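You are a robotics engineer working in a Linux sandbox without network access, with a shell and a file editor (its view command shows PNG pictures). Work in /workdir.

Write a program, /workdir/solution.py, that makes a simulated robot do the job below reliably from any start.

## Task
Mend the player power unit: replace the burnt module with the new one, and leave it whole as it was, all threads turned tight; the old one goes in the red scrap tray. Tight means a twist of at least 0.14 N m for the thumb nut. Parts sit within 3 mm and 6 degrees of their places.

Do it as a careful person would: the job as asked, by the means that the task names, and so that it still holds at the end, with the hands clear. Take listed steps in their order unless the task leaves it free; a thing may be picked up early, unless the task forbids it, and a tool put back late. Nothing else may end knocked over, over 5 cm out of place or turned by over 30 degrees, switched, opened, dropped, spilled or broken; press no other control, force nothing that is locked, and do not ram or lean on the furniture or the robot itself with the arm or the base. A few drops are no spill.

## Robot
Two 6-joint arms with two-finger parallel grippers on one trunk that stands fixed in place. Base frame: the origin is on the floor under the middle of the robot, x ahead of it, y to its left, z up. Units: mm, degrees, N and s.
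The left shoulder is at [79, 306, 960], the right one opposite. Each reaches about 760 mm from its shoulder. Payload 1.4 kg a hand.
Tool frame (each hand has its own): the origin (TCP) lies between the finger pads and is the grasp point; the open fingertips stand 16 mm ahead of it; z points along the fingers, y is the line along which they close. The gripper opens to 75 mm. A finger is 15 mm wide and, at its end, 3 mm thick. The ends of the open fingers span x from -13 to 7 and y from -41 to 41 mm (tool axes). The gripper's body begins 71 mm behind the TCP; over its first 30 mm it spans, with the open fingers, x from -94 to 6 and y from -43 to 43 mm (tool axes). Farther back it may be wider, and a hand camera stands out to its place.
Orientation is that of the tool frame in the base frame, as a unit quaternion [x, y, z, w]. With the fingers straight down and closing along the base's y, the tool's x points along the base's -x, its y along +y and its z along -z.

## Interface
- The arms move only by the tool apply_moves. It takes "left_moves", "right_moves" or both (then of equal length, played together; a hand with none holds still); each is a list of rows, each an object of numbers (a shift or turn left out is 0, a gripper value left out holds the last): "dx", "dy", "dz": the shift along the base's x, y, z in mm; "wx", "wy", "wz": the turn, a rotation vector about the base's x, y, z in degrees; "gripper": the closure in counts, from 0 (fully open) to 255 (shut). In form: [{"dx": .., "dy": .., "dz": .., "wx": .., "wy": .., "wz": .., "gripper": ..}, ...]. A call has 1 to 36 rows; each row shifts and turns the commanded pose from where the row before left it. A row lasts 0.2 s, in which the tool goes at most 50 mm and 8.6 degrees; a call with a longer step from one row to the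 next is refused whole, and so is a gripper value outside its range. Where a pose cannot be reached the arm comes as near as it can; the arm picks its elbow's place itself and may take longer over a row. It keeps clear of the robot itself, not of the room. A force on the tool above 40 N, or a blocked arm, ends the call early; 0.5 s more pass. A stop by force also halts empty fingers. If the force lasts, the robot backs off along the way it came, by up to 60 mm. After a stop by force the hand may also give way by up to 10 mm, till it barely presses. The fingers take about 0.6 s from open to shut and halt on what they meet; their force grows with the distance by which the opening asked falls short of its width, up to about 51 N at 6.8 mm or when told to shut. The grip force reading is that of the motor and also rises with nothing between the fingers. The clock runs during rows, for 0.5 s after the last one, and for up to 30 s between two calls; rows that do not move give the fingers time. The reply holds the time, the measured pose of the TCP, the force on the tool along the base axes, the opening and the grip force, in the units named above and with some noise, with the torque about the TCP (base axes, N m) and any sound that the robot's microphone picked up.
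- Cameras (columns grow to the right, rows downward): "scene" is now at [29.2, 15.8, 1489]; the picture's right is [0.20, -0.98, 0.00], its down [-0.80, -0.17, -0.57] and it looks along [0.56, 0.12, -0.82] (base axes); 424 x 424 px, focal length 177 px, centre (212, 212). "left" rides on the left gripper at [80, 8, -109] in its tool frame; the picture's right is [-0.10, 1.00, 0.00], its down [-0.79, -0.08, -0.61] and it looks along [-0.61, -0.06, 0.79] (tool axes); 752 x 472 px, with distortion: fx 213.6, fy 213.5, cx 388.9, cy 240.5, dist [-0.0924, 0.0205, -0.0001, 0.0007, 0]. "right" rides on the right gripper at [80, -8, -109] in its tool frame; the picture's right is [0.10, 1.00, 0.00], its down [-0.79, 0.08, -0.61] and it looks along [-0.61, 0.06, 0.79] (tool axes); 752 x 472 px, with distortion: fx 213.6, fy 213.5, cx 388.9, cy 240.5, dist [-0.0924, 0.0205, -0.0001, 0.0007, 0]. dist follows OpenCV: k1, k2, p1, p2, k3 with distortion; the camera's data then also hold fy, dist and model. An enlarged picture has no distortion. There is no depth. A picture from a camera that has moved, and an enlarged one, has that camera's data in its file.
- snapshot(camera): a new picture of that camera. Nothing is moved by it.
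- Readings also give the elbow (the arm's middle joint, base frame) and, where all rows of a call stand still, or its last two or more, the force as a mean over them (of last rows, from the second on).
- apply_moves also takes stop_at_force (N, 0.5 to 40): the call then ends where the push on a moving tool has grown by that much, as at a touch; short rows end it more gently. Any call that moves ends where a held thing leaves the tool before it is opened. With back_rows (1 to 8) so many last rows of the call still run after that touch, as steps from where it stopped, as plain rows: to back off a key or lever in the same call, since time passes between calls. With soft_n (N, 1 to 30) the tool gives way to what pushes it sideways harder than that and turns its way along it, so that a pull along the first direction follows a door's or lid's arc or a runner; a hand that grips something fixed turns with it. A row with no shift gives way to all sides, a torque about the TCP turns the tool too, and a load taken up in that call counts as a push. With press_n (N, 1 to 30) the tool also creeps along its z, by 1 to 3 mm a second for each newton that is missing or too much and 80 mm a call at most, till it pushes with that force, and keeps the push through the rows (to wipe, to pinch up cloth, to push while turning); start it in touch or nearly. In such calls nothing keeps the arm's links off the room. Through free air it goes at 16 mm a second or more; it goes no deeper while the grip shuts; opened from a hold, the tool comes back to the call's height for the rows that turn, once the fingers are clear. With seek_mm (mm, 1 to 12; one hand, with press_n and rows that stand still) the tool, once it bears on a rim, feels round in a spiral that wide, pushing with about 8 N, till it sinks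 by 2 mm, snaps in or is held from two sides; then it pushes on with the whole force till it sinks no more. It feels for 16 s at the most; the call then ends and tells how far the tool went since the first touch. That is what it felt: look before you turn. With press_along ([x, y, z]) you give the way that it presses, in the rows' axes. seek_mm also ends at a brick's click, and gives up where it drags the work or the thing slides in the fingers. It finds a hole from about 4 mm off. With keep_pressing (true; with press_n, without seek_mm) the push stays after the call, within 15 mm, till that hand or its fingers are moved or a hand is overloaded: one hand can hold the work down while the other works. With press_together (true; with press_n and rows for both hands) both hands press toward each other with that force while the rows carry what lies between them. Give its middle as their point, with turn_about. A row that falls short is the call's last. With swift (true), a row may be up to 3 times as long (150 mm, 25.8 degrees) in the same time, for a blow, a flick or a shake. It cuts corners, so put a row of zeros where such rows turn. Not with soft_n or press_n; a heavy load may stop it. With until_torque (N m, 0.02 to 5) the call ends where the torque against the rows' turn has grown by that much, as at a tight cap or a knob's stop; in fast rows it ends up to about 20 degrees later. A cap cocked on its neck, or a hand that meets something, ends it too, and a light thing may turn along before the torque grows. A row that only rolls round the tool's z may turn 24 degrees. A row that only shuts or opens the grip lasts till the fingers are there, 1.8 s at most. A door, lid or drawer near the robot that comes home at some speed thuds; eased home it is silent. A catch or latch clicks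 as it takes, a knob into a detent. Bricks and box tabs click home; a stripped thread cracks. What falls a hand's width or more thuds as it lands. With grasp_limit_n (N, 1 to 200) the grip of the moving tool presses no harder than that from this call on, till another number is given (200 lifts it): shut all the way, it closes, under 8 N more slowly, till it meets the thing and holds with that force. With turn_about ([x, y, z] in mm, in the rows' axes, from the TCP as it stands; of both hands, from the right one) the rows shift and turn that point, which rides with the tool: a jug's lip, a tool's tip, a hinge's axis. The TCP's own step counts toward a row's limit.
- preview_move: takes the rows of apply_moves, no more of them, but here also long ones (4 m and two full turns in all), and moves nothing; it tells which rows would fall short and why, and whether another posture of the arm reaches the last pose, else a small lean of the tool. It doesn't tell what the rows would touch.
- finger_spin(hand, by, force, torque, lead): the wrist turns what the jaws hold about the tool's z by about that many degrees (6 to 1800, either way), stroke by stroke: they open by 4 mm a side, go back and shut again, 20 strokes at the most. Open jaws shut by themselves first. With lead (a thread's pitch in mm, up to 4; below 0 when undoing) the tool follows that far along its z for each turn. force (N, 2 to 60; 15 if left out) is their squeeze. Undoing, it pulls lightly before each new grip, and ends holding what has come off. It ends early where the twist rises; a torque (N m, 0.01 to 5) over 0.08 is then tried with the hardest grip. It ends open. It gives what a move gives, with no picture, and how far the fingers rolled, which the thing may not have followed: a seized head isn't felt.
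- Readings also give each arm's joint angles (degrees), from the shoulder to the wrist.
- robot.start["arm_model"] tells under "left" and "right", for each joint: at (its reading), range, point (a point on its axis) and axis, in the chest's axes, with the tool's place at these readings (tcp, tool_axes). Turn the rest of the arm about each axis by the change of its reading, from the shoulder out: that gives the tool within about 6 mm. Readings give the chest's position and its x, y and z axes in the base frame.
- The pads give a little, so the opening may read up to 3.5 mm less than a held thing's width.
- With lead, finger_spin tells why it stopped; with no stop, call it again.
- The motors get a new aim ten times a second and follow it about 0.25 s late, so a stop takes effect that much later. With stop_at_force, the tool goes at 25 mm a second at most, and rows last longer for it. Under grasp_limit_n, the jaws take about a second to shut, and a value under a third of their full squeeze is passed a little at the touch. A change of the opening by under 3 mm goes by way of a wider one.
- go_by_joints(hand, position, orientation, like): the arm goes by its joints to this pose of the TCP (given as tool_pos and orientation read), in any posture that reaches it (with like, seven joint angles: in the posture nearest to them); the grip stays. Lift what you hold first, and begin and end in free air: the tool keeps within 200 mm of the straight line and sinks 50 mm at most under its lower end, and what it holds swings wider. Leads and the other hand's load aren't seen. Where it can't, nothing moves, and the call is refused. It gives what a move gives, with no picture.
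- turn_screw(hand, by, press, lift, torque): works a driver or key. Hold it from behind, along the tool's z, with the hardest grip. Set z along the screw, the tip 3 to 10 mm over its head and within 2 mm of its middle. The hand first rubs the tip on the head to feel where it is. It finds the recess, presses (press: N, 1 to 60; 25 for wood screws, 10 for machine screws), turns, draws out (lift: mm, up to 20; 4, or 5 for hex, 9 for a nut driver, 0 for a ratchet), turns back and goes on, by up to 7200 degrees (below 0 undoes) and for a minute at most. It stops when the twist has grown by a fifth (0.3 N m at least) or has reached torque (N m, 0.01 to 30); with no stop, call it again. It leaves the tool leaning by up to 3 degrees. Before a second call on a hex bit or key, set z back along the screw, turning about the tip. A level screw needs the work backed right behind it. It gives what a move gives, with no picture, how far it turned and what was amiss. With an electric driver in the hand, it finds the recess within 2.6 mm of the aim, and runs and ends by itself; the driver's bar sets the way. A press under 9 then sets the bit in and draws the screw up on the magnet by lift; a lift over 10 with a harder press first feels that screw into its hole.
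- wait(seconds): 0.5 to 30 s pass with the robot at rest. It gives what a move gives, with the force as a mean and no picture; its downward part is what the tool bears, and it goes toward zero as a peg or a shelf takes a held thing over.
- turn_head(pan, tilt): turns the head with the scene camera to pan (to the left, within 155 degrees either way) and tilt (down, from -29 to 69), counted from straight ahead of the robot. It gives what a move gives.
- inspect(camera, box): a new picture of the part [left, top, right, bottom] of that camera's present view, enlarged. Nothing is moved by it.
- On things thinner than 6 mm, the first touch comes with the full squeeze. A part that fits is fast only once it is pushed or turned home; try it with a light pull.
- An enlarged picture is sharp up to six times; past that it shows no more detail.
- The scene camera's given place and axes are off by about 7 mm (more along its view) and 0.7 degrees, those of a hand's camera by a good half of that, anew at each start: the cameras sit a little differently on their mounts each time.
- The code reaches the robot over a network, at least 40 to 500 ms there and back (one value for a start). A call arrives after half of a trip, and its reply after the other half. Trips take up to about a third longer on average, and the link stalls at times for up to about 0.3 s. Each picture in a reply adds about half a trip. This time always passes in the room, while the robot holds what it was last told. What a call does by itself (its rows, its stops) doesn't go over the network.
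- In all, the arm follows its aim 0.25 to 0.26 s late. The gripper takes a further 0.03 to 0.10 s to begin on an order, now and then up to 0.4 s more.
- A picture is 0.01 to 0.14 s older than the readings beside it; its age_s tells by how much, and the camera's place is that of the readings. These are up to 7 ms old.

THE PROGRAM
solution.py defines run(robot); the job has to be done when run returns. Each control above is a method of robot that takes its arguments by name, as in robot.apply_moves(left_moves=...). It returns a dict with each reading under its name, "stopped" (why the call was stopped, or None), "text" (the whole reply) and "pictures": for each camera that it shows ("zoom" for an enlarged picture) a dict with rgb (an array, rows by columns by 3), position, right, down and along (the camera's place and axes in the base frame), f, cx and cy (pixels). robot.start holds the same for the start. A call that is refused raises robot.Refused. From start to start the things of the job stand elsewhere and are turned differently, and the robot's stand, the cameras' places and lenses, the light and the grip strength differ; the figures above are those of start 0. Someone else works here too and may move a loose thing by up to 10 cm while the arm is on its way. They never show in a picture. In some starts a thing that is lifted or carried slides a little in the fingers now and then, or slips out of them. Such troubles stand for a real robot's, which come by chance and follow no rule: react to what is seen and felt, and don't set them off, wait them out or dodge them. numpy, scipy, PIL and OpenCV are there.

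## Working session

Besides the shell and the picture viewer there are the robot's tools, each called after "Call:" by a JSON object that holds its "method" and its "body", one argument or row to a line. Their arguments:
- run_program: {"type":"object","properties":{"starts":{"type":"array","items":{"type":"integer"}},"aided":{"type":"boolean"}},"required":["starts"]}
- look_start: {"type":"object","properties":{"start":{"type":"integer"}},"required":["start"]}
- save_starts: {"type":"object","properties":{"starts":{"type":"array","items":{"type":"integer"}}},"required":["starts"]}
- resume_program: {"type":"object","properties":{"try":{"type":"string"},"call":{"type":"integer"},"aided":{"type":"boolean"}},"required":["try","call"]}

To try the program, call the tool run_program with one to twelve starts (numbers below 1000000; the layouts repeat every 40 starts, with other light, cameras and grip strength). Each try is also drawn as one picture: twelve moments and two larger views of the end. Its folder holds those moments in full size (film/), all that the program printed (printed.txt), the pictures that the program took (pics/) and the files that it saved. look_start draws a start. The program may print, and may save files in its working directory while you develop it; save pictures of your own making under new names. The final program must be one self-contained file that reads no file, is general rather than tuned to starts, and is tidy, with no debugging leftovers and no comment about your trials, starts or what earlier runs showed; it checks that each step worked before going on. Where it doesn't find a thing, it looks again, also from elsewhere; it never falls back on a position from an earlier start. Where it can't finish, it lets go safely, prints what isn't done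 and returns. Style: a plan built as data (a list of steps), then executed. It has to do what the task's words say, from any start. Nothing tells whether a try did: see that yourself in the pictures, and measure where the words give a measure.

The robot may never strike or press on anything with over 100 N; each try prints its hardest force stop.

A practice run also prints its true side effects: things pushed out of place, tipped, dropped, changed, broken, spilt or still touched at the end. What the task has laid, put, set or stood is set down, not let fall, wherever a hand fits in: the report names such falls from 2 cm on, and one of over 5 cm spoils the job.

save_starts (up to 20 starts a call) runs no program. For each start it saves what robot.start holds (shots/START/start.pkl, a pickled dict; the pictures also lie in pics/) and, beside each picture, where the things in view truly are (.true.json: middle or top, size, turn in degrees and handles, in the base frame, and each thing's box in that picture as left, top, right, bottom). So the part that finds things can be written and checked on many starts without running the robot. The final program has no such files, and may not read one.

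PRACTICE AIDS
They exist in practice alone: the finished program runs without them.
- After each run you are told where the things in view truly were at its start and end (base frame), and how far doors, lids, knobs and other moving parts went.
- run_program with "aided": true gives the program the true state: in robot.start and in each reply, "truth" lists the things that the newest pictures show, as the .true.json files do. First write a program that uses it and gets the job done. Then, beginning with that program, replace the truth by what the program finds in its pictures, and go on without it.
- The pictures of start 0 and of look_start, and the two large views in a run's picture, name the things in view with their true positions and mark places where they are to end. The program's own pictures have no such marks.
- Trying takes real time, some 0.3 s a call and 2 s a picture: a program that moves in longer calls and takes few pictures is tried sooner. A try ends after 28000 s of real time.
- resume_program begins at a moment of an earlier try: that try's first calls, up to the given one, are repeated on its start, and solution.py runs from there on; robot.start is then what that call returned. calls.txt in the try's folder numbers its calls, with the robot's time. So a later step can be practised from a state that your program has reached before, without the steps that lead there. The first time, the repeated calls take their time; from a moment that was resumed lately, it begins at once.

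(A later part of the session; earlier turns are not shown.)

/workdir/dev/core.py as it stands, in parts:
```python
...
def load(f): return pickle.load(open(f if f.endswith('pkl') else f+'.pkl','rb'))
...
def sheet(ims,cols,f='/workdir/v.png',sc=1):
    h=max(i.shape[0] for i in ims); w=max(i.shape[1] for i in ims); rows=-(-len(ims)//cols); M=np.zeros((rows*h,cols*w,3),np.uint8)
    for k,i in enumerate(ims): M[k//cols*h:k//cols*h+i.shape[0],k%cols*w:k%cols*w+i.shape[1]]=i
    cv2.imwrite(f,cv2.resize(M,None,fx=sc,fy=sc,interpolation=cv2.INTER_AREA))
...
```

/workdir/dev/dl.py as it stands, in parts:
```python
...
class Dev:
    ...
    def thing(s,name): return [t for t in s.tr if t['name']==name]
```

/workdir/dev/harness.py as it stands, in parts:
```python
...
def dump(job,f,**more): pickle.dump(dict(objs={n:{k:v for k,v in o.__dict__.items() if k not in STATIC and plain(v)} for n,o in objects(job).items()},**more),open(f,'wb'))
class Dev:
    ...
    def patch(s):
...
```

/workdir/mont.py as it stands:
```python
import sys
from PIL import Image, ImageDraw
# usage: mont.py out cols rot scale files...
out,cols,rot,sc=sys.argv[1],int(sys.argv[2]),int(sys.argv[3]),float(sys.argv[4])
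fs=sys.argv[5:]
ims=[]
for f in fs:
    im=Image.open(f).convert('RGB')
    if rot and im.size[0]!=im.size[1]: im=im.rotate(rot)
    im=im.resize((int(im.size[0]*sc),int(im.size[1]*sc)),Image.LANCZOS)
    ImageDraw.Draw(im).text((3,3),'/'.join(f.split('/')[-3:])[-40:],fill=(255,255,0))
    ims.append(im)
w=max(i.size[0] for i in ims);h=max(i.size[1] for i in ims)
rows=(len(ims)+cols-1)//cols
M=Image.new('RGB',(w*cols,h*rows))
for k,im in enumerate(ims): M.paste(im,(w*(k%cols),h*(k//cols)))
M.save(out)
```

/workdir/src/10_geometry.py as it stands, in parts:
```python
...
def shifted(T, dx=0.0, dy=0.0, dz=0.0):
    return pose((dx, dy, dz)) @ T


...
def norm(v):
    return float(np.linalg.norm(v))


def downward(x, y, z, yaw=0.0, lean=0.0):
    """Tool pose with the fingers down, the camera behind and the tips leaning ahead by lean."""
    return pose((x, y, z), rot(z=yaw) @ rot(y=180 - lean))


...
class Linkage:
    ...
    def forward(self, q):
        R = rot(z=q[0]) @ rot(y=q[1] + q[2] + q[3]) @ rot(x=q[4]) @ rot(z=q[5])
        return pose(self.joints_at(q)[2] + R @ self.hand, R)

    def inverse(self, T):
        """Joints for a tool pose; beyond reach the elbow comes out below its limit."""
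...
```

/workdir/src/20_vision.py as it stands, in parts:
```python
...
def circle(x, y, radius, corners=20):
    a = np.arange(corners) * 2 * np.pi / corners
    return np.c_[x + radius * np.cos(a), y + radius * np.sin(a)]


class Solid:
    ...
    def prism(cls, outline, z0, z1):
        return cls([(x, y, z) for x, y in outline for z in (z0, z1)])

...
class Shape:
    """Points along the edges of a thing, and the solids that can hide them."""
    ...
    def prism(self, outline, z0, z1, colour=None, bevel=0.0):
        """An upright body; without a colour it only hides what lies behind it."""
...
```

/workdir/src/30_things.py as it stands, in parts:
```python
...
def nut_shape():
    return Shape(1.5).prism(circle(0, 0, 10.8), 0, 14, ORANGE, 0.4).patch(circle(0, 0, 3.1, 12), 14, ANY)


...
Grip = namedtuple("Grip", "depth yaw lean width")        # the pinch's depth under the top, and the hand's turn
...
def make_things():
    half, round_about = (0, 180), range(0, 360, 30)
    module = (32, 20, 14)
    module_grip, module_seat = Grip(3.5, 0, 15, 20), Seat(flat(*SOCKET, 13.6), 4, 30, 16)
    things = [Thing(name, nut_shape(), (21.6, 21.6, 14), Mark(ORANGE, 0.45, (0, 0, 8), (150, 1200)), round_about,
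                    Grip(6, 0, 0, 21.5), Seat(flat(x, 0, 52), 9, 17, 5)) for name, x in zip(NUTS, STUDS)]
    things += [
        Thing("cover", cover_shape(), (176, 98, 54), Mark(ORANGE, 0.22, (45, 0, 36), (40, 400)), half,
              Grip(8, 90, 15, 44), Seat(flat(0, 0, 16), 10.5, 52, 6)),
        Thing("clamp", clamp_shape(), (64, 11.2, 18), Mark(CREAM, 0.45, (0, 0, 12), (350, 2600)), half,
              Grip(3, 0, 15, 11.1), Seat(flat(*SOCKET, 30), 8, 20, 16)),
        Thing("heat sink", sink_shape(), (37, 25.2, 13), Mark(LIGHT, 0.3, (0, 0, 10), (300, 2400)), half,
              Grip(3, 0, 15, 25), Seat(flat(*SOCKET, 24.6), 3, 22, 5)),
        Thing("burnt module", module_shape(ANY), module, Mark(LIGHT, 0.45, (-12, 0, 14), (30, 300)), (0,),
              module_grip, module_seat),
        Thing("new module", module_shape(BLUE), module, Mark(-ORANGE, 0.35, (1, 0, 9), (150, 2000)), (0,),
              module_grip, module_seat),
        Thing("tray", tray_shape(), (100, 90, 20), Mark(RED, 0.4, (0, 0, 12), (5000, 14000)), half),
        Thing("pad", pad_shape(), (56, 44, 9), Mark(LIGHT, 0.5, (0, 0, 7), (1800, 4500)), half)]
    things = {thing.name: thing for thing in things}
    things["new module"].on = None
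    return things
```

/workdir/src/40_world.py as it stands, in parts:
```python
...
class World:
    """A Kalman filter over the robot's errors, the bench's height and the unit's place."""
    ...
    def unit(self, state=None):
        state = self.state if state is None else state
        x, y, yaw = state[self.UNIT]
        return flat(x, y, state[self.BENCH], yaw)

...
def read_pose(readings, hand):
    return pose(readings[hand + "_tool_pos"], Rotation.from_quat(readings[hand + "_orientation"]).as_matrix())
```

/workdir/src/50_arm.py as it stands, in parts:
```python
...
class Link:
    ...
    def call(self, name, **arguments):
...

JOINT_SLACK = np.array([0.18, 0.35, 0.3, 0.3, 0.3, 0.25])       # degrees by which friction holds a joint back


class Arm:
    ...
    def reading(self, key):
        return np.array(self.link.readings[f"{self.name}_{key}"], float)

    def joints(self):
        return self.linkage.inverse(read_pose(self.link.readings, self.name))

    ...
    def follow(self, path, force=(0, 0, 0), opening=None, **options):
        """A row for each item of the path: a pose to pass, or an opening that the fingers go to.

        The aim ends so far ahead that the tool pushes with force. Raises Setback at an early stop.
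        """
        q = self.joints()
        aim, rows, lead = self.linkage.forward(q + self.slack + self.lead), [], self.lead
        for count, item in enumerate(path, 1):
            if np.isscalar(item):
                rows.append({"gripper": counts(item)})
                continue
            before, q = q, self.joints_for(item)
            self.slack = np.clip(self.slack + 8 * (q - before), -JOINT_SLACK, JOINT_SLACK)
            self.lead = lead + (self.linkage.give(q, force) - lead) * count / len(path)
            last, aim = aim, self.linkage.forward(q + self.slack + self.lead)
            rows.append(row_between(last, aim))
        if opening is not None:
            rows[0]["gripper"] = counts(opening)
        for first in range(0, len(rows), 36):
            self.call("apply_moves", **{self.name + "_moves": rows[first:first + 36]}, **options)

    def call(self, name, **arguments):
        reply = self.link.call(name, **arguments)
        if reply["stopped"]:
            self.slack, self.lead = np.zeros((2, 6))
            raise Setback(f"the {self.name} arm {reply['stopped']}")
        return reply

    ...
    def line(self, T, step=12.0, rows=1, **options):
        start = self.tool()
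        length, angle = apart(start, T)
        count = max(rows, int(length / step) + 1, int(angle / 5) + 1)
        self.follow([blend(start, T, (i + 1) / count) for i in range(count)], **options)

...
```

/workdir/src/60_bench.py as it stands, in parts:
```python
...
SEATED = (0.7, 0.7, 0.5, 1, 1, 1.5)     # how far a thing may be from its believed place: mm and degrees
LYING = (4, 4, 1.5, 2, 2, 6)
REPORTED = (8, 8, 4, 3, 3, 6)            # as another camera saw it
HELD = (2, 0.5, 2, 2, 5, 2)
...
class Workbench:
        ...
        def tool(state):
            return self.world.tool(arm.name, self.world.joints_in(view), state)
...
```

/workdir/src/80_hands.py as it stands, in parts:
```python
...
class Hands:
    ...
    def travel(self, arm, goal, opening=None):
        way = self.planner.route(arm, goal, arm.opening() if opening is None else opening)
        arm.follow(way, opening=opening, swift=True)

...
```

Call:
{"method": "run_program", "body": {
  "starts": [0,9,31,34],
  "aided": true
}}

```text
start 0: the program ran to its end; ended at 84 s after 54 calls; force stops 0; side effects: none; picture: runs/024_start0/film.png
truly, at the start (base frame, mm): power unit case middle [528.0, 250.0, 780.0], turned -125.0 degrees; vented cover middle [528.0, 250.0, 793.0], turned -125.0 degrees; new module middle [508.0, -144.0, 757.0], turned 54.0 degrees; thumb nut middle [572.0, 314.0, 809.0], turned -125.0 degrees; thumb nut middle [484.0, 185.0, 809.0], turned -125.0 degrees; red scrap tray top [507.0, 42.0, 754.0], turned 117.0 degrees; scrap tray middle [507.0, 42.0, 760.0], turned 117.0 degrees; parts pad middle [615.0, -105.0, 754.0], turned -90.0 degrees
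truly, at the end (base frame, mm): power unit case middle [458.0, 232.0, 780.0], turned -93.0 degrees; vented cover middle [458.0, 232.0, 793.0], turned -93.0 degrees; new module middle [508.0, -144.0, 757.0], turned 54.0 degrees; thumb nut middle [462.0, 310.0, 810.0], turned 132.0 degrees; thumb nut middle [454.0, 155.0, 809.0], turned -93.0 degrees; red scrap tray top [507.0, 42.0, 754.0], turned 117.0 degrees; scrap tray middle [507.0, 42.0, 760.0], turned 117.0 degrees; power unit leaflet middle [539.0, -425.0, 883.0], turned -90.0 degrees; player front panel middle [822.0, 122.0, 789.0], turned -5.0 degrees; tweezers leg middle [864.0, 359.0, 755.0], turned to -0.0 degrees (shut 0.0, open 4.0); steel rule middle [861.0, 228.0, 751.0], turned -172.0 degrees; desoldering pump middle [820.0, 528.0, 759.0], turned -34.0 degrees; large cross screwdriver middle [774.0, 76.0, 795.0], turned -178.0 degrees; parts pad middle [615.0, -105.0, 754.0], turned -90.0 degrees; red test probe middle [896.0, 304.0, 755.0], turned -155.0 degrees
truly, parts that move: tweezers leg turns from 0 (shut) to 4 (open) degrees: -0 at the start, -0 to -0 on the way, -0 at the end; meter dial turns from 0 (shut) to 180 (open) degrees: 90 at the start, 90 to 90 on the way, 90 at the end
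step 2 ('unscrew', 'left nut')  82.7 #54 Setback('the left nut does not show on its stud')

start 9: the program ran to its end; ended at 114 s after 78 calls; force stops 0; side effects: none; picture: runs/024_start9/film.png
truly, at the start (base frame, mm): power unit case middle [492.0, 25.0, 780.0], turned -120.0 degrees; heat sink middle [496.0, 45.0, 781.0], turned -120.0 degrees; vented cover middle [492.0, 25.0, 793.0], turned -120.0 degrees; new module middle [575.0, -270.0, 757.0], turned -110.0 degrees; thumb nut middle [531.0, 93.0, 809.0], turned -120.0 degrees; thumb nut middle [453.0, -43.0, 809.0], turned -120.0 degrees; red scrap tray top [440.0, -225.0, 754.0], turned -90.0 degrees; scrap tray middle [440.0, -225.0, 760.0], turned -90.0 degrees; parts pad middle [565.0, -205.0, 754.0], turned -90.0 degrees
truly, at the end (base frame, mm): power unit case middle [450.0, 227.0, 780.0], turned -95.0 degrees; heat sink middle [446.0, 247.0, 781.0], turned -95.0 degrees; vented cover middle [450.0, 227.0, 793.0], turned -95.0 degrees; new module middle [575.0, -270.0, 757.0], turned -110.0 degrees; thumb nut middle [458.0, 304.0, 812.0], turned 8.0 degrees; thumb nut middle [443.0, 149.0, 809.0], turned -95.0 degrees; red scrap tray top [440.0, -225.0, 754.0], turned -90.0 degrees; desoldering pump middle [770.0, 428.0, 759.0], turned -34.0 degrees; scrap tray middle [440.0, -225.0, 760.0], turned -90.0 degrees; power unit leaflet middle [489.0, -525.0, 883.0], turned -90.0 degrees; tweezers leg middle [814.0, 259.0, 755.0], turned to -0.0 degrees (shut 0.0, open 4.0); steel tweezers middle [803.0, 258.0, 751.0], turned -173.0 degrees; steel rule middle [811.0, 128.0, 751.0], turned -172.0 degrees; red test probe middle [846.0, 204.0, 755.0], turned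 -155.0 degrees; player front panel middle [772.0, 22.0, 789.0], turned -5.0 degrees; black test probe middle [852.0, 185.0, 755.0], turned -155.0 degrees
truly, parts that move: tweezers leg turns from 0 (shut) to 4 (open) degrees: -0 at the start, -0 to -0 on the way, -0 at the end
step 2 ('unscrew', 'left nut') 112.8 #78 Setback('the left nut does not show on its stud')

start 31: the program ran to its end; ended at 173 s after 106 calls; force stops 0; side effects: pu nut0 is still touched; picture: runs/024_start31/film.png
truly, at the start (base frame, mm): power unit case middle [372.0, 48.0, 780.0], turned -61.0 degrees; heat sink middle [357.0, 63.0, 781.0], turned -61.0 degrees; vented cover middle [372.0, 48.0, 793.0], turned -61.0 degrees; new module middle [479.0, -88.0, 757.0], turned -95.0 degrees; thumb nut middle [334.0, 117.0, 809.0], turned -61.0 degrees; thumb nut middle [410.0, -20.0, 809.0], turned -61.0 degrees; red scrap tray top [340.0, -175.0, 754.0], turned -90.0 degrees; scrap tray middle [340.0, -175.0, 760.0], turned -90.0 degrees; parts pad middle [465.0, -155.0, 754.0], turned -90.0 degrees; power unit leaflet middle [360.0, -460.0, 883.0], turned -88.0 degrees; soldering iron middle [617.0, -255.0, 789.0], turned 0.0 degrees; solder reel middle [586.0, -328.0, 761.0], turned 0.0 degrees; iron stand middle [629.0, -255.0, 779.0], turned -90.0 degrees; player front panel middle [672.0, 72.0, 789.0], turned -5.0 degrees; large cross screwdriver middle [624.0, 26.0, 795.0], turned -178.0 degrees
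truly, at the end (base frame, mm): power unit case middle [370.0, 223.0, 780.0], turned -98.0 degrees; vented cover middle [371.0, 223.0, 793.0], turned -98.0 degrees; new module middle [479.0, -88.0, 757.0], turned -95.0 degrees; thumb nut middle [375.0, 298.0, 828.0], turned -39.0 degrees; thumb nut middle [360.0, 146.0, 809.0], turned -98.0 degrees; red scrap tray top [340.0, -175.0, 754.0], turned -90.0 degrees; power unit leaflet middle [360.0, -460.0, 883.0], turned -88.0 degrees; scrap tray middle [340.0, -175.0, 760.0], turned -90.0 degrees; desoldering pump middle [670.0, 478.0, 759.0], turned -34.0 degrees; tweezers leg middle [714.0, 309.0, 755.0], turned to -0.0 degrees (shut 0.0, open 4.0); steel tweezers middle [703.0, 308.0, 751.0], turned -173.0 degrees; steel rule middle [711.0, 178.0, 751.0], turned -172.0 degrees; player front panel middle [672.0, 72.0, 789.0], turned -5.0 degrees; red lead plug middle [727.0, 142.0, 791.0], turned -113.0 degrees; black lead plug middle [734.0, 158.0, 791.0], turned -113.0 degrees; red test probe middle [746.0, 254.0, 755.0], turned -155.0 degrees
truly, parts that move: tweezers leg turns from 0 (shut) to 4 (open) degrees: -0 at the start, -0 to -0 on the way, -0 at the end
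step 2 ('unscrew', 'left nut') 172.6 #106 ValueError('The truth value of an array with more than one element is ambiguous. Use a.any() or a.all()')

start 34: the program ran to its end; ended at 169 s after 112 calls; force stops 0; side effects: pu nut0 is still touched; picture: runs/024_start34/film.png
truly, at the start (base frame, mm): power unit case middle [521.0, 98.0, 780.0], turned -88.0 degrees; heat sink middle [515.0, 118.0, 781.0], turned -88.0 degrees; vented cover middle [521.0, 98.0, 793.0], turned -88.0 degrees; new module middle [651.0, 7.0, 757.0], turned 101.0 degrees; thumb nut middle [519.0, 176.0, 809.0], turned -88.0 degrees; thumb nut middle [523.0, 20.0, 809.0], turned -88.0 degrees; red scrap tray top [540.0, -75.0, 754.0], turned -90.0 degrees; scrap tray middle [540.0, -75.0, 760.0], turned -90.0 degrees; power unit leaflet middle [568.0, -359.0, 883.0], turned -92.0 degrees; parts pad middle [665.0, -55.0, 754.0], turned -90.0 degrees
truly, at the end (base frame, mm): power unit case middle [505.0, 229.0, 780.0], turned -95.0 degrees; heat sink middle [501.0, 250.0, 781.0], turned -95.0 degrees; vented cover middle [505.0, 229.0, 793.0], turned -95.0 degrees; new module middle [651.0, 7.0, 757.0], turned 101.0 degrees; thumb nut middle [511.0, 305.0, 830.0], turned -42.0 degrees; thumb nut middle [498.0, 152.0, 809.0], turned -95.0 degrees; red scrap tray top [540.0, -75.0, 754.0], turned -90.0 degrees; player front panel middle [872.0, 172.0, 789.0], turned -5.0 degrees; scrap tray middle [540.0, -75.0, 760.0], turned -90.0 degrees; power unit leaflet middle [568.0, -359.0, 883.0], turned -92.0 degrees; parts pad middle [665.0, -55.0, 754.0], turned -90.0 degrees; steel rule middle [911.0, 278.0, 751.0], turned -172.0 degrees; large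 cross screwdriver middle [824.0, 126.0, 795.0], turned -178.0 degrees; player top cover middle [887.0, 80.0, 765.0], turned -95.0 degrees
truly, parts that move: tweezers leg turns from 0 (shut) to 4 (open) degrees: -0 at the start, -0 to -0 on the way, -0 at the end
step 2 ('unscrew', 'left nut') 168.5 #112 ValueError('The truth value of an array with more than one element is ambiguous. Use a.any() or a.all()')
```

```bash
cd /workdir/runs; cut -c1-150 024_start0/log.txt | grep -v "^  File\|^    " | tail -42; echo; grep -h "nut" 024_start31/log.txt 024_start9/log.txt| grep " sc " | cut -c1-110; tail -8 024_start31/log.txt | cut -c1-150; cd ..; python3 mont.py v.png 3 0 0.55 $(ls runs/024_start0/*nut.jpg runs/024_start9/*nut.jpg | tail -6)
```

```text
 27.6 #17 v009_cover l sc 0.97 n 502 d [0.  0.4 0.2] [-0.  -0.1 -0. ] 0.0s
 29.3 #18 l settle<close_in U [ 3.1 -2.2 63.1] F [-0.4, 0.7, -0.4] op 58.1  
 30.4 #19 l settle<close_in U [-0.5 -0.6 62.8] F [-2.4, 0.5, -0.3] op 58.1  
 30.4 #20 v010_cover l sc 0.96 n 456 d [-0.3  0.1 -0.1] [-0.1 -0.  -0. ] 0.0s
 32.4 #21 l settle<close_in U [-0.5 -1.  61. ] F [-1.4, -0.1, 0.1] op 58.1  
 33.4 #22 l settle<close_in U [-0.3  0.7 64. ] F [-1.2, 0.6, 0.0] op 58.1  
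 34.4 #23 l settle<close_in U [-0.   0.5 60.7] F [-1.5, 1.2, 0.2] op 58.1  
 35.5 #24 l settle<close_in U [ 0.9 -0.6 62.4] F [-1.0, 0.1, -0.3] op 58.1  
 37.2 #25 l grip<shut_on U [ 1.2 -0.5 62.9] F [-0.6, 0.0, 0.7] op 43.7  
 38.6 #26 l push<slide_unit U [ 1.2  0.1 63.5] F [0.3, 0.2, -1.9] op 43.7  
 40.3 #27 l slide_unit<draw_near U [ 20.2 -23.1  64.3] F [3.8, 2.8, -1.0] op 43.7  
 42.2 #28 l slide_unit<draw_near U [ 56.6 -46.7  62.6] F [3.2, 0.4, -3.1] op 43.7  
 43.6 #29 l push<slide_unit U [ 57.  -47.6  62.1] F [1.5, 1.1, -2.6] op 43.7  
 44.8 #30 l grip<slide_unit U [ 4.1 -2.6 62.1] F [0.9, 0.0, -0.2] op 57.4  
 46.2 #31 l shift<slide_unit U [ 4.2 -3.3 96. ] F [0.0, 0.2, -0.4] op 57.4  
 46.2 #32 v011_cover l sc 0.98 n 522 d [ 0.1  0.3 -0.8] [ 0.   0.  -0.1] 0.3s
===== 2 ('unscrew', 'left nut')  46.2 #32
 51.2 #33 l travel<close_in U [-76.5  -1.1  92. ] F [-0.5, 0.3, -0.6] op 35.8  
 51.2 #34 v012_cover l sc 0.98 n 325 d [-2.4 -1.2  0.3] [-0.2  0.2  0.3] 0.2s
 53.1 #35 l settle<close_in U [-79.    0.7  73. ] F [1.2, -0.2, -0.8] op 35.8  
 54.2 #36 l settle<close_in U [-77.5  -0.5  70.7] F [0.5, 0.3, 0.0] op 35.8  
 54.2 #37 v013_cover l sc 0.89 n 284 d [ 0.5  0.6 -0.2] [ 0.1  0.  -0. ] 0.0s
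 56.0 #38 l settle<close_in U [-77.4  -0.2  62.5] F [1.7, -0.4, 0.3] op 35.8  
 56.0 #39 v014_cover l sc 0.79 n 262 d [ 0.3  0.3 -0.2] [ 0.  0. -0.] 0.0s
 57.7 #40 l settle<close_in U [-78.1  -0.2  57.8] F [-0.8, 0.6, -0.1] op 35.8  
 58.7 #41 l settle<close_in U [-78.   -0.2  59.6] F [0.8, -0.7, -0.1] op 35.8  
 58.7 #42 v015_cover l sc 0.74 n 254 d [1.2 0.  0.2] [ 0.   0.  -0.1] 0.1s
 58.7 #43 v016_leftnut l sc 0.92 n 50 d [-0.   0.2  0.3] [-0.1  0.1 -0.1] 0.0s
 61.1 #44 l settle<turn_nut U [-76.9  -0.7  60.3] F [-0.7, 0.1, -0.4] op 35.8  
 66.5 #45 l turn_nut<unscrew U [-79.3   4.1  62. ] F [-0.3, -0.1, 0.4] op 31.3  
 67.7 #46 l settle<turn_nut U [-77.6  -0.4  60.3] F [0.3, 0.5, 0.4] op 31.3  
 73.0 #47 l turn_nut<unscrew U [-79.3  -0.4  60.7] F [-0.4, -0.1, 0.6] op 31.2  
 74.2 #48 l settle<turn_nut U [-76.4  -0.9  60.3] F [0.4, 0.0, -0.9] op 31.2  
 75.2 #49 l settle<turn_nut U [-79.5   0.5  62.8] F [-2.1, 0.7, 0.1] op 31.2  
 76.2 #50 l settle<turn_nut U [-76.4   0.9  61.4] F [1.7, -0.8, -0.1] op 31.2  
 77.3 #51 l settle<turn_nut U [-80.4  -3.6  58.2] F [0.0, 0.6, 1.5] op 31.2  
 82.7 #52 l turn_nut<unscrew U [-75.6   3.3  62.6] F [0.8, -0.8, -0.3] op 31.9  
 82.7 #53 v017_cover l sc 0.86 n 217 d [-0.7 -1.2 -0. ] [ 0.  -0.   0.8] 0.1s
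 82.7 #54 v018_leftnut l sc 0.67 n 55 d [-0.1 -0.1 -0.3] [-0.1  0.   0. ] 0.0s
Traceback (most recent call last):
core.Setback: the left nut does not show on its stud


 56.7 #42 v016_leftnut l sc 0.92 n 52 d [-0.3  0.3 -0.3] [ 0.  0. -0.] 0.0s
 80.9 #54 v018_leftnut l sc 0.76 n 68 d [0.  0.2 0.3] [-0.   0.1 -0. ] 0.1s
107.5 #69 v020_leftnut l sc 0.71 n 68 d [-0.2  0.1 -0.5] [ 0.1 -0.1 -0. ] 0.1s
132.0 #81 v022_leftnut l sc 0.72 n 68 d [ 0.1 -0.   0.4] [-0.  0.  0.] 0.1s
147.0 #88 v024_leftnut l sc 0.69 n 68 d [-0.1 -0.2 -0.1] [0.2 0.  0. ] 0.1s
156.3 #94 v026_leftnut l sc 0.72 n 68 d [-0.1  0.  -0.5] [-0.  0. -0.] 0.1s
163.8 #98 v028_leftnut l sc 0.69 n 68 d [-0.1  0.3 -0. ] [ 0.  -0.  -0.1] 0.1s
172.6 #106 v029_leftnut l sc 0.63 n 41 d [-0.   0.3 -0.2] [-0.6  0.2 -0.1] 0.1s
 60.8 #48 v016_leftnut l sc 0.92 n 50 d [ 0.1  0.2 -0.1] [ 0.3 -0.1 -0. ] 0.1s
 87.7 #64 v018_leftnut l sc 0.74 n 68 d [ 0.1 -0.  -0.2] [-0.2  0.  -0. ] 0.1s
112.8 #78 v020_leftnut l sc 0.66 n 68 d [ 0.  -0.  -0.1] [ 0. -0.  0.] 0.1s
  File "/workdir/src/80_hands.py", line 96, in check_held
    if not (self.bench.see(arm, thing) or self.bench.see(arm, thing, np.multiply(HELD, 3))):
                                          ~~~~~~~~~~~~~~^^^^^^^^^^^^^^^^^^^^^^^^^^^^^^^^^^
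  File "/workdir/src/60_bench.py", line 92, in see
    slack = slack or {"unit": SEATED, "bench": LYING if thing.seen_by == arm.name else REPORTED}.get(thing.on, HELD)
            ^^^^^^^^^^^^^^^^^^^^^^^^^^^^^^^^^^^^^^^^^^^^^^^^^^^^^^^^^^^^^^^^^^^^^^^^^^^^^^^^^^^^^^^^^^^^^^^^^^^^^^^^
ValueError: The truth value of an array with more than one element is ambiguous. Use a.any() or a.all()
```

View /workdir/v.png

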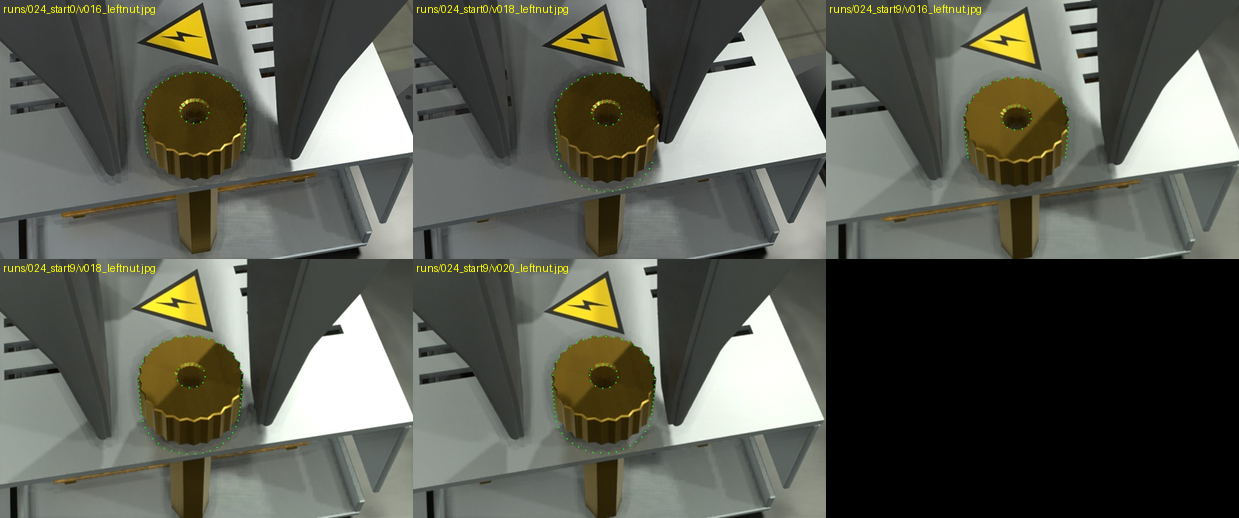

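```bash
cd /workdir/runs; sed -n '21,23p' 024_start0/calls.txt | cut -c1-400; ls 024_start0 | grep -v "^v0"; grep -n "slack\|backlash" -r ../dev/t1[0-9].py ../dev/t20.py | cut -c1-200 | head
```

```text
21 32.4 s apply_moves
22 33.4 s apply_moves
23 34.4 s apply_moves
calls.txt
film
film.png
log.txt
pics
printed.txt
solution.py
start.pkl
state0.pkl
state1.pkl
state2.pkl
state_fail.pkl
```

```bash
cd /workdir; cat > solution.py <<'E'
import sys; sys.path.insert(0,'/workdir/dev')
from harness import *
def run(robot):
    d=Dev(robot,'/workdir/runs/024_start0/state2.pkl'); j=d.job; L=j.left
    j.travel(L,j.world.unit()@downward(-20,-6,110,0,15))
    rng=np.random.default_rng(1); A=read_pose(j.link.readings,'left'); A0=A.copy(); data=[(0,A,A,L.reading('contact_force'),L.reading('joint angles'))]
    for i in range(130):
        n=int(rng.choice([1,2,5])); step=rng.normal(size=3)*rng.choice([.7,1.5,3.5])-.15*(A-A0)[:3,3]
        if i%13==12: step*=0
        A=shifted(A,*step); j.link.call('apply_moves',left_moves=[dict(dx=step[0]/n,dy=step[1]/n,dz=step[2]/n)]*n)
        data.append((n,A,read_pose(j.link.readings,'left'),L.reading('contact_force'),L.reading('joint angles')))
    pickle.dump(data,open('/workdir/dev/fric.pkl','wb'))
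E
```

```text
(no output)
```

Call:
{"method": "resume_program", "body": {
  "try": "runs/024_start0",
  "call": 32
}}

```text
start 0: the program ran to its end; ended at 225 s after 131 calls; force stops 0; side effects: none; picture: runs/025_start0/film.png
truly, at the start (base frame, mm): power unit case middle [528.0, 250.0, 780.0], turned -125.0 degrees; vented cover middle [528.0, 250.0, 793.0], turned -125.0 degrees; new module middle [508.0, -144.0, 757.0], turned 54.0 degrees; thumb nut middle [572.0, 314.0, 809.0], turned -125.0 degrees; thumb nut middle [484.0, 185.0, 809.0], turned -125.0 degrees; red scrap tray top [507.0, 42.0, 754.0], turned 117.0 degrees; scrap tray middle [507.0, 42.0, 760.0], turned 117.0 degrees; parts pad middle [615.0, -105.0, 754.0], turned -90.0 degrees
truly, at the end (base frame, mm): power unit case middle [458.0, 231.0, 780.0], turned -94.0 degrees; heat sink middle [453.0, 251.0, 781.0], turned -94.0 degrees; vented cover middle [458.0, 231.0, 793.0], turned -94.0 degrees; new module middle [508.0, -144.0, 757.0], turned 54.0 degrees; heat sink clamp middle [453.0, 251.0, 789.0], turned -94.0 degrees; thumb nut middle [463.0, 309.0, 809.0], turned -94.0 degrees; thumb nut middle [452.0, 153.0, 809.0], turned -94.0 degrees; burnt module middle [453.0, 251.0, 771.0], turned -94.0 degrees; red scrap tray top [507.0, 42.0, 754.0], turned 117.0 degrees; scrap tray middle [507.0, 42.0, 760.0], turned 117.0 degrees; power unit leaflet middle [539.0, -425.0, 883.0], turned -90.0 degrees; player front panel middle [822.0, 122.0, 789.0], turned -5.0 degrees; parts pad middle [615.0, -105.0, 754.0], turned -90.0 degrees; steel rule middle [861.0, 228.0, 751.0], turned -172.0 degrees; large cross screwdriver middle [774.0,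 76.0, 795.0], turned -178.0 degrees; tweezers leg middle [864.0, 359.0, 755.0], turned to -0.0 degrees (shut 0.0, open 4.0)
truly, parts that move: tweezers leg turns from 0 (shut) to 4 (open) degrees: -0 at the start, -0 to -0 on the way, -0 at the end
```

```bash
cd /workdir/dev; cat > t25.py <<'E'
from core import *
st=load('/workdir/shots/0/start.pkl'); K=World(st).links['left']; D=load('fric.pkl')
n=np.array([d[0] for d in D]); A=np.array([K.inverse(d[1]) for d in D]); Q=np.array([K.inverse(d[2]) for d in D]); E=A-Q
ims=[]
for j in range(6):
    im=np.full((300,420,3),255,np.uint8); cv2.line(im,(210,0),(210,300),(200,200,200)); cv2.line(im,(0,150),(420,150),(200,200,200))
    mid=(np.percentile(E[:,j],95)+np.percentile(E[:,j],5))/2
    for g in np.arange(-2,2.1,.5): cv2.line(im,(int(210+g*130),147),(int(210+g*130),153),(0,0,0)); cv2.line(im,(207,int(150-g*130)),(213,int(150-g*130)),(0,0,0))
    for i in range(1,len(D)):
        x=A[i,j]-Q[i-1,j]-mid; y=Q[i,j]-Q[i-1,j]
        cv2.circle(im,(int(210+x*130),int(150-y*130)),2,{1:(0,0,255),2:(0,160,0),5:(255,0,0)}[n[i]],-1)
    cv2.putText(im,'J%d mid %.2f'%(j,mid),(5,15),0,.5,(0,0,0)); ims.append(im)
sheet(ims,3)
E
python3 t25.py
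```

```text
(no output)
```

View /workdir/v.png

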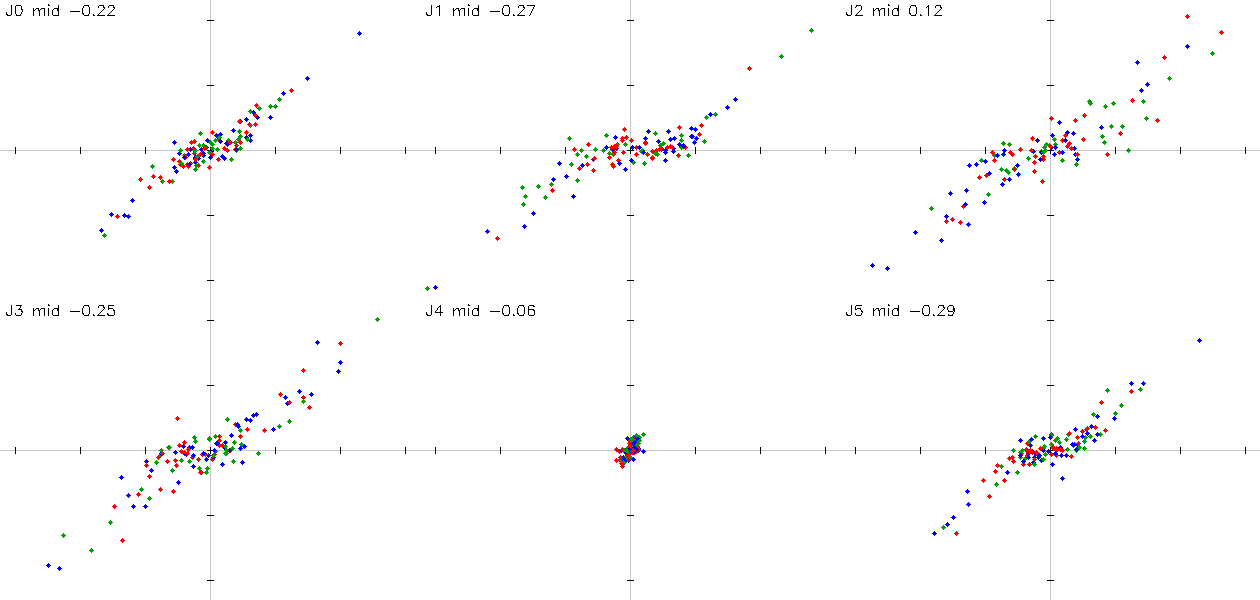

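```bash
cd /workdir/dev; cat >> t25.py <<'E'
P=np.array([d[2][:3,3] for d in D]); AP=np.array([d[1][:3,3] for d in D]); print('zero steps'); print(np.array([P[i+1]-P[i] for i in range(12,130,13)]).T)
JA=np.array([d[4] for d in D]); print(np.array([JA[i+1]-JA[i] for i in range(12,130,13)]).T); print((JA[:,[0,1,3,4,5,6]]-JA[0,[0,1,3,4,5,6]])[20]-(Q-Q[0])[20]*[-1,1,1,1,-1,-1])
from scipy.optimize import least_squares
pred=np.zeros_like(Q[1:])
for j in range(6):
    def m(p): x=A[1:,j]-Q[:-1,j]-p[0]; return p[2]*x+(1-p[2])*p[3]*np.sign(x)*np.maximum(abs(x)-p[1],0)
    r=least_squares(lambda p:m(p)-np.diff(Q[:,j]),[E[:,j].mean(),.2,.1,1]); pred[:,j]=Q[:-1,j]+m(r.x); print(j,r.x,r.fun.std().round(3),'autocorr',np.corrcoef(r.fun[1:],r.fun[:-1])[0,1].round(2))
res=np.array([K.forward(q)[:3,3] for q in pred])-P[1:]; print(res.std(0),[res[n[1:]==k].std(0) for k in(1,2,5)], (np.diff(AP-P,axis=0)).std(0))
E
python3 t25.py
```

```text
zero steps
[[ 0.   0.   0.   0.2  0.  -0.3 -0.2  0.   0.1  0. ]
 [ 0.   0.   0.1 -0.1 -0.2 -0.2  0.1  0.   0.   0. ]
 [ 0.1  0.   0.2  0.1  0.2 -0.3 -0.1  0.   0.   0. ]]
[[ 0.   0.   0.   0.   0.   0.   0.   0.   0.   0. ]
 [ 0.   0.   0.   0.  -0.1  0.   0.   0.   0.   0. ]
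 [ 0.   0.   0.   0.   0.   0.   0.   0.   0.   0. ]
 [ 0.   0.   0.   0.   0.   0.   0.   0.   0.   0. ]
 [ 0.   0.   0.  -0.1  0.   0.   0.   0.   0.   0. ]
 [ 0.   0.   0.   0.   0.   0.   0.   0.   0.   0. ]
 [ 0.   0.   0.   0.   0.   0.   0.   0.   0.   0. ]]
[ 0.03 -0.   -0.16 -0.05  0.04 -0.06]
0 [-0.24  0.22  0.33  0.91] 0.066 autocorr 0.04
1 [-0.25  0.39  0.11  0.9 ] 0.079 autocorr -0.2
2 [0.11 0.45 0.34 1.  ] 0.12 autocorr 0.09
3 [-0.25  0.38  0.29  1.04] 0.106 autocorr 0.05
4 [-0.05  0.2   0.71  1.  ] 0.041 autocorr 0.03
5 [-0.31  0.22  0.16  0.95] 0.066 autocorr -0.12
[0.46 0.43 0.49] [array([0.44, 0.45, 0.5 ]), array([0.47, 0.45, 0.48]), array([0.46, 0.4 , 0.5 ])] [0.79 0.82 1.41]
```

```bash
cd /workdir/dev; cat > t26.py <<'E'
from core import *
from scipy.optimize import least_squares
st=load('/workdir/shots/0/start.pkl'); K=World(st).links['left']; D=load('fric.pkl')
A=np.array([K.inverse(d[1]) for d in D]); Q=np.array([K.inverse(d[2]) for d in D]); P=np.array([d[2][:3,3] for d in D])
F0=np.array([.15,.35,.3,.27,.2,.19])
def sim(F,G,g,keep):
    s=np.zeros(6); out=[]; ds=np.linspace(-3,3,1201)
    for i in range(1,len(D)):
        d=np.array([np.interp(A[i,j]-A[i-1,j]+s[j],ds+np.clip(keep*s[j]+G[j]*ds,-F[j],F[j]),ds) for j in range(6)])
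        out.append(K.forward(Q[i-1]+d)[:3,3]-P[i]); s=np.clip(keep*s+G*d,-F,F); s=np.clip(s+(1-g)*(Q[i-1]+d-Q[i]),-F-.15,F+.15)
    return np.array(out)
print('now',sim(np.array([.18,.35,.3,.3,.3,.25]),np.full(6,8),1,1).std(0))
for G in (2,3,5):
  for g in (1,.5,.3,.15):
    print(G,g,[np.sqrt((sim(F0,np.full(6,G),g,k)**2).mean()).round(2) for k in (0,.5,1)],np.sqrt((sim(F0,np.array([.7,2,.7,.7,.7,1])*G,g,.5)**2).mean()).round(2))
r=sim(F0,np.array([2,6,2,2,2,3]),.3,.5); L=np.linalg.norm(np.diff([d[1][:3,3] for d in D],axis=0),axis=1)
for a,b in((0,.01),(.01,1),(1,2),(2,4),(4,20)): print(a,b,r[(L>=a)&(L<b)].std(0))
E
python3 t26.py
```

```text
now [0.56 0.53 0.65]
2 1 [np.float64(0.59), np.float64(0.57), np.float64(0.6)] 0.55
2 0.5 [np.float64(0.54), np.float64(0.52), np.float64(0.54)] 0.49
2 0.3 [np.float64(0.52), np.float64(0.51), np.float64(0.54)] 0.48
2 0.15 [np.float64(0.52), np.float64(0.51), np.float64(0.55)] 0.49
3 1 [np.float64(0.57), np.float64(0.56), np.float64(0.57)] 0.55
3 0.5 [np.float64(0.53), np.float64(0.51), np.float64(0.52)] 0.49
3 0.3 [np.float64(0.51), np.float64(0.5), np.float64(0.52)] 0.48
3 0.15 [np.float64(0.51), np.float64(0.51), np.float64(0.52)] 0.49
5 1 [np.float64(0.57), np.float64(0.57), np.float64(0.57)] 0.56
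5 0.5 [np.float64(0.52), np.float64(0.51), np.float64(0.52)] 0.5
5 0.3 [np.float64(0.51), np.float64(0.51), np.float64(0.51)] 0.49
5 0.15 [np.float64(0.51), np.float64(0.51), np.float64(0.52)] 0.5
0 0.01 [0.24 0.21 0.24]
0.01 1 [0.37 0.29 0.44]
1 2 [0.34 0.35 0.39]
2 4 [0.62 0.48 0.55]
4 20 [0.49 0.51 0.74]
```

```bash
cd /workdir; python3 - <<'E'
def sub(f,a,b,n=1):
    s=open(f).read(); assert a in s,(f,a); open(f,'w').write(s.replace(a,b,n))
f='src/50_arm.py'
sub(f,'''JOINT_SLACK = np.array([0.18, 0.35, 0.3, 0.3, 0.3, 0.25])       # degrees by which friction holds a joint back
''','''JOINT_SLACK = np.array([0.15, 0.35, 0.3, 0.27, 0.2, 0.19])      # degrees by which friction holds a joint back
SLACK_RATE = np.array([2, 6, 2, 2, 2, 3])                       # how fast that is taken up as the joint turns
''')
sub(f,'''        aim, rows, lead = self.linkage.forward(q + self.slack + self.lead), [], self.lead
''','''        aim, rows, lead = self.linkage.forward(q + self.slack + self.lead), [], self.lead
        start, slack = q, self.slack / 2
''')
sub(f,'''self.slack = np.clip(self.slack + 8 * (q - before), -JOINT_SLACK, JOINT_SLACK)''','''self.slack = slack = np.clip(slack + SLACK_RATE * (q - before), -JOINT_SLACK, JOINT_SLACK)''')
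sub(f,'''rows[first:first + 36]}, **options)
''','''rows[first:first + 36]}, **options)
        if np.abs(q - start).max() < 3 and not any(force):
            self.slack = np.clip(self.slack + 0.7 * (q - self.joints()), -1.3 * JOINT_SLACK, 1.3 * JOINT_SLACK)
''')
f='src/30_things.py'
sub(f,'''    return Shape(1.5).prism(circle(0, 0, 10.8), 0, 14, ORANGE, 0.4).patch(circle(0, 0, 3.1, 12), 14, ANY)''','''    return Shape(1.2).prism(circle(0, 0, 10.6), 4, 14, ORANGE, 0.4).patch(circle(0, 0, 3.1, 12), 14, ANY, 1.5)''')
sub(f,'Grip(6, 0, 0, 21.5)','Grip(5, 0, 0, 21.5)')
sub('src/60_bench.py','''        slack = slack or {"unit": SEATED, "bench": LYING if thing.seen_by == arm.name else REPORTED}.get(thing.on, HELD)
''','''        if slack is None:
            slack = {"unit": SEATED, "bench": LYING if thing.seen_by == arm.name else REPORTED}.get(thing.on, HELD)
''')
E
cat > solution.py <<'E'
import sys; sys.path.insert(0,'/workdir/dev')
from harness import *
import core
def run(robot):
    d=Dev(robot,'/workdir/runs/024_start0/state2.pkl'); j=d.job; L=j.left; F=core.JOINT_SLACK.copy()
    for yaw in (90,0):
      T0=j.world.unit()@downward(-20,-6,110,yaw,15)
      for sc in (1,.75,.5):
        core.JOINT_SLACK=F*sc; rng=np.random.default_rng(1); j.travel(L,shifted(T0,dz=20)); M=[]
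        for i in range(9):
            T=shifted(T0,*rng.normal(size=3)*(1.2,1.2,2.5)); m=[]
            for k in range(3): L.line(T,rows=2); m.append(L.tool()[:3,3]-T[:3,3])
            M.append(m)
        M=np.array(M); print(yaw,sc,'xy',np.sqrt((M[...,:2]**2).sum(-1).mean(0)),'z',np.sqrt((M[...,2]**2).mean(0)))
E
```

```text
(no output)
```

Call:
{"method": "resume_program", "body": {
  "try": "runs/024_start0",
  "call": 32
}}

```text
start 0: the program ran to its end; ended at 256 s after 168 calls; force stops 0; side effects: none; picture: runs/026_start0/film.png
truly, at the start (base frame, mm): power unit case middle [528.0, 250.0, 780.0], turned -125.0 degrees; vented cover middle [528.0, 250.0, 793.0], turned -125.0 degrees; new module middle [508.0, -144.0, 757.0], turned 54.0 degrees; thumb nut middle [572.0, 314.0, 809.0], turned -125.0 degrees; thumb nut middle [484.0, 185.0, 809.0], turned -125.0 degrees; red scrap tray top [507.0, 42.0, 754.0], turned 117.0 degrees; scrap tray middle [507.0, 42.0, 760.0], turned 117.0 degrees; parts pad middle [615.0, -105.0, 754.0], turned -90.0 degrees
truly, at the end (base frame, mm): power unit case middle [458.0, 231.0, 780.0], turned -94.0 degrees; heat sink middle [453.0, 251.0, 781.0], turned -94.0 degrees; vented cover middle [458.0, 231.0, 793.0], turned -94.0 degrees; new module middle [508.0, -144.0, 757.0], turned 54.0 degrees; heat sink clamp middle [453.0, 251.0, 789.0], turned -94.0 degrees; thumb nut middle [463.0, 309.0, 809.0], turned -94.0 degrees; thumb nut middle [452.0, 153.0, 809.0], turned -94.0 degrees; burnt module middle [453.0, 251.0, 771.0], turned -94.0 degrees; red scrap tray top [507.0, 42.0, 754.0], turned 117.0 degrees; scrap tray middle [507.0, 42.0, 760.0], turned 117.0 degrees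; power unit leaflet middle [539.0, -425.0, 883.0], turned -90.0 degrees; player front panel middle [822.0, 122.0, 789.0], turned -5.0 degrees; parts pad middle [615.0, -105.0, 754.0], turned -90.0 degrees; steel rule middle [861.0, 228.0, 751.0], turned -172.0 degrees; large cross screwdriver middle [774.0, 76.0, 795.0], turned -178.0 degrees
truly, parts that move: tweezers leg turns from 0 (shut) to 4 (open) degrees: -0 at the start, -0 to -0 on the way, -0 at the end
90 1 xy [1.19 1.04 1.04] z [0.87 0.96 0.4 ]
90 0.75 xy [0.81 0.67 0.67] z [1.05 0.47 0.49]
90 0.5 xy [1.24 0.83 0.8 ] z [0.96 0.83 0.72]
0 1 xy [1.16 1.   1.12] z [0.56 1.05 0.68]
0 0.75 xy [0.92 1.01 1.12] z [0.91 0.66 0.76]
0 0.5 xy [1.13 1.15 0.72] z [0.66 1.   0.72]
```

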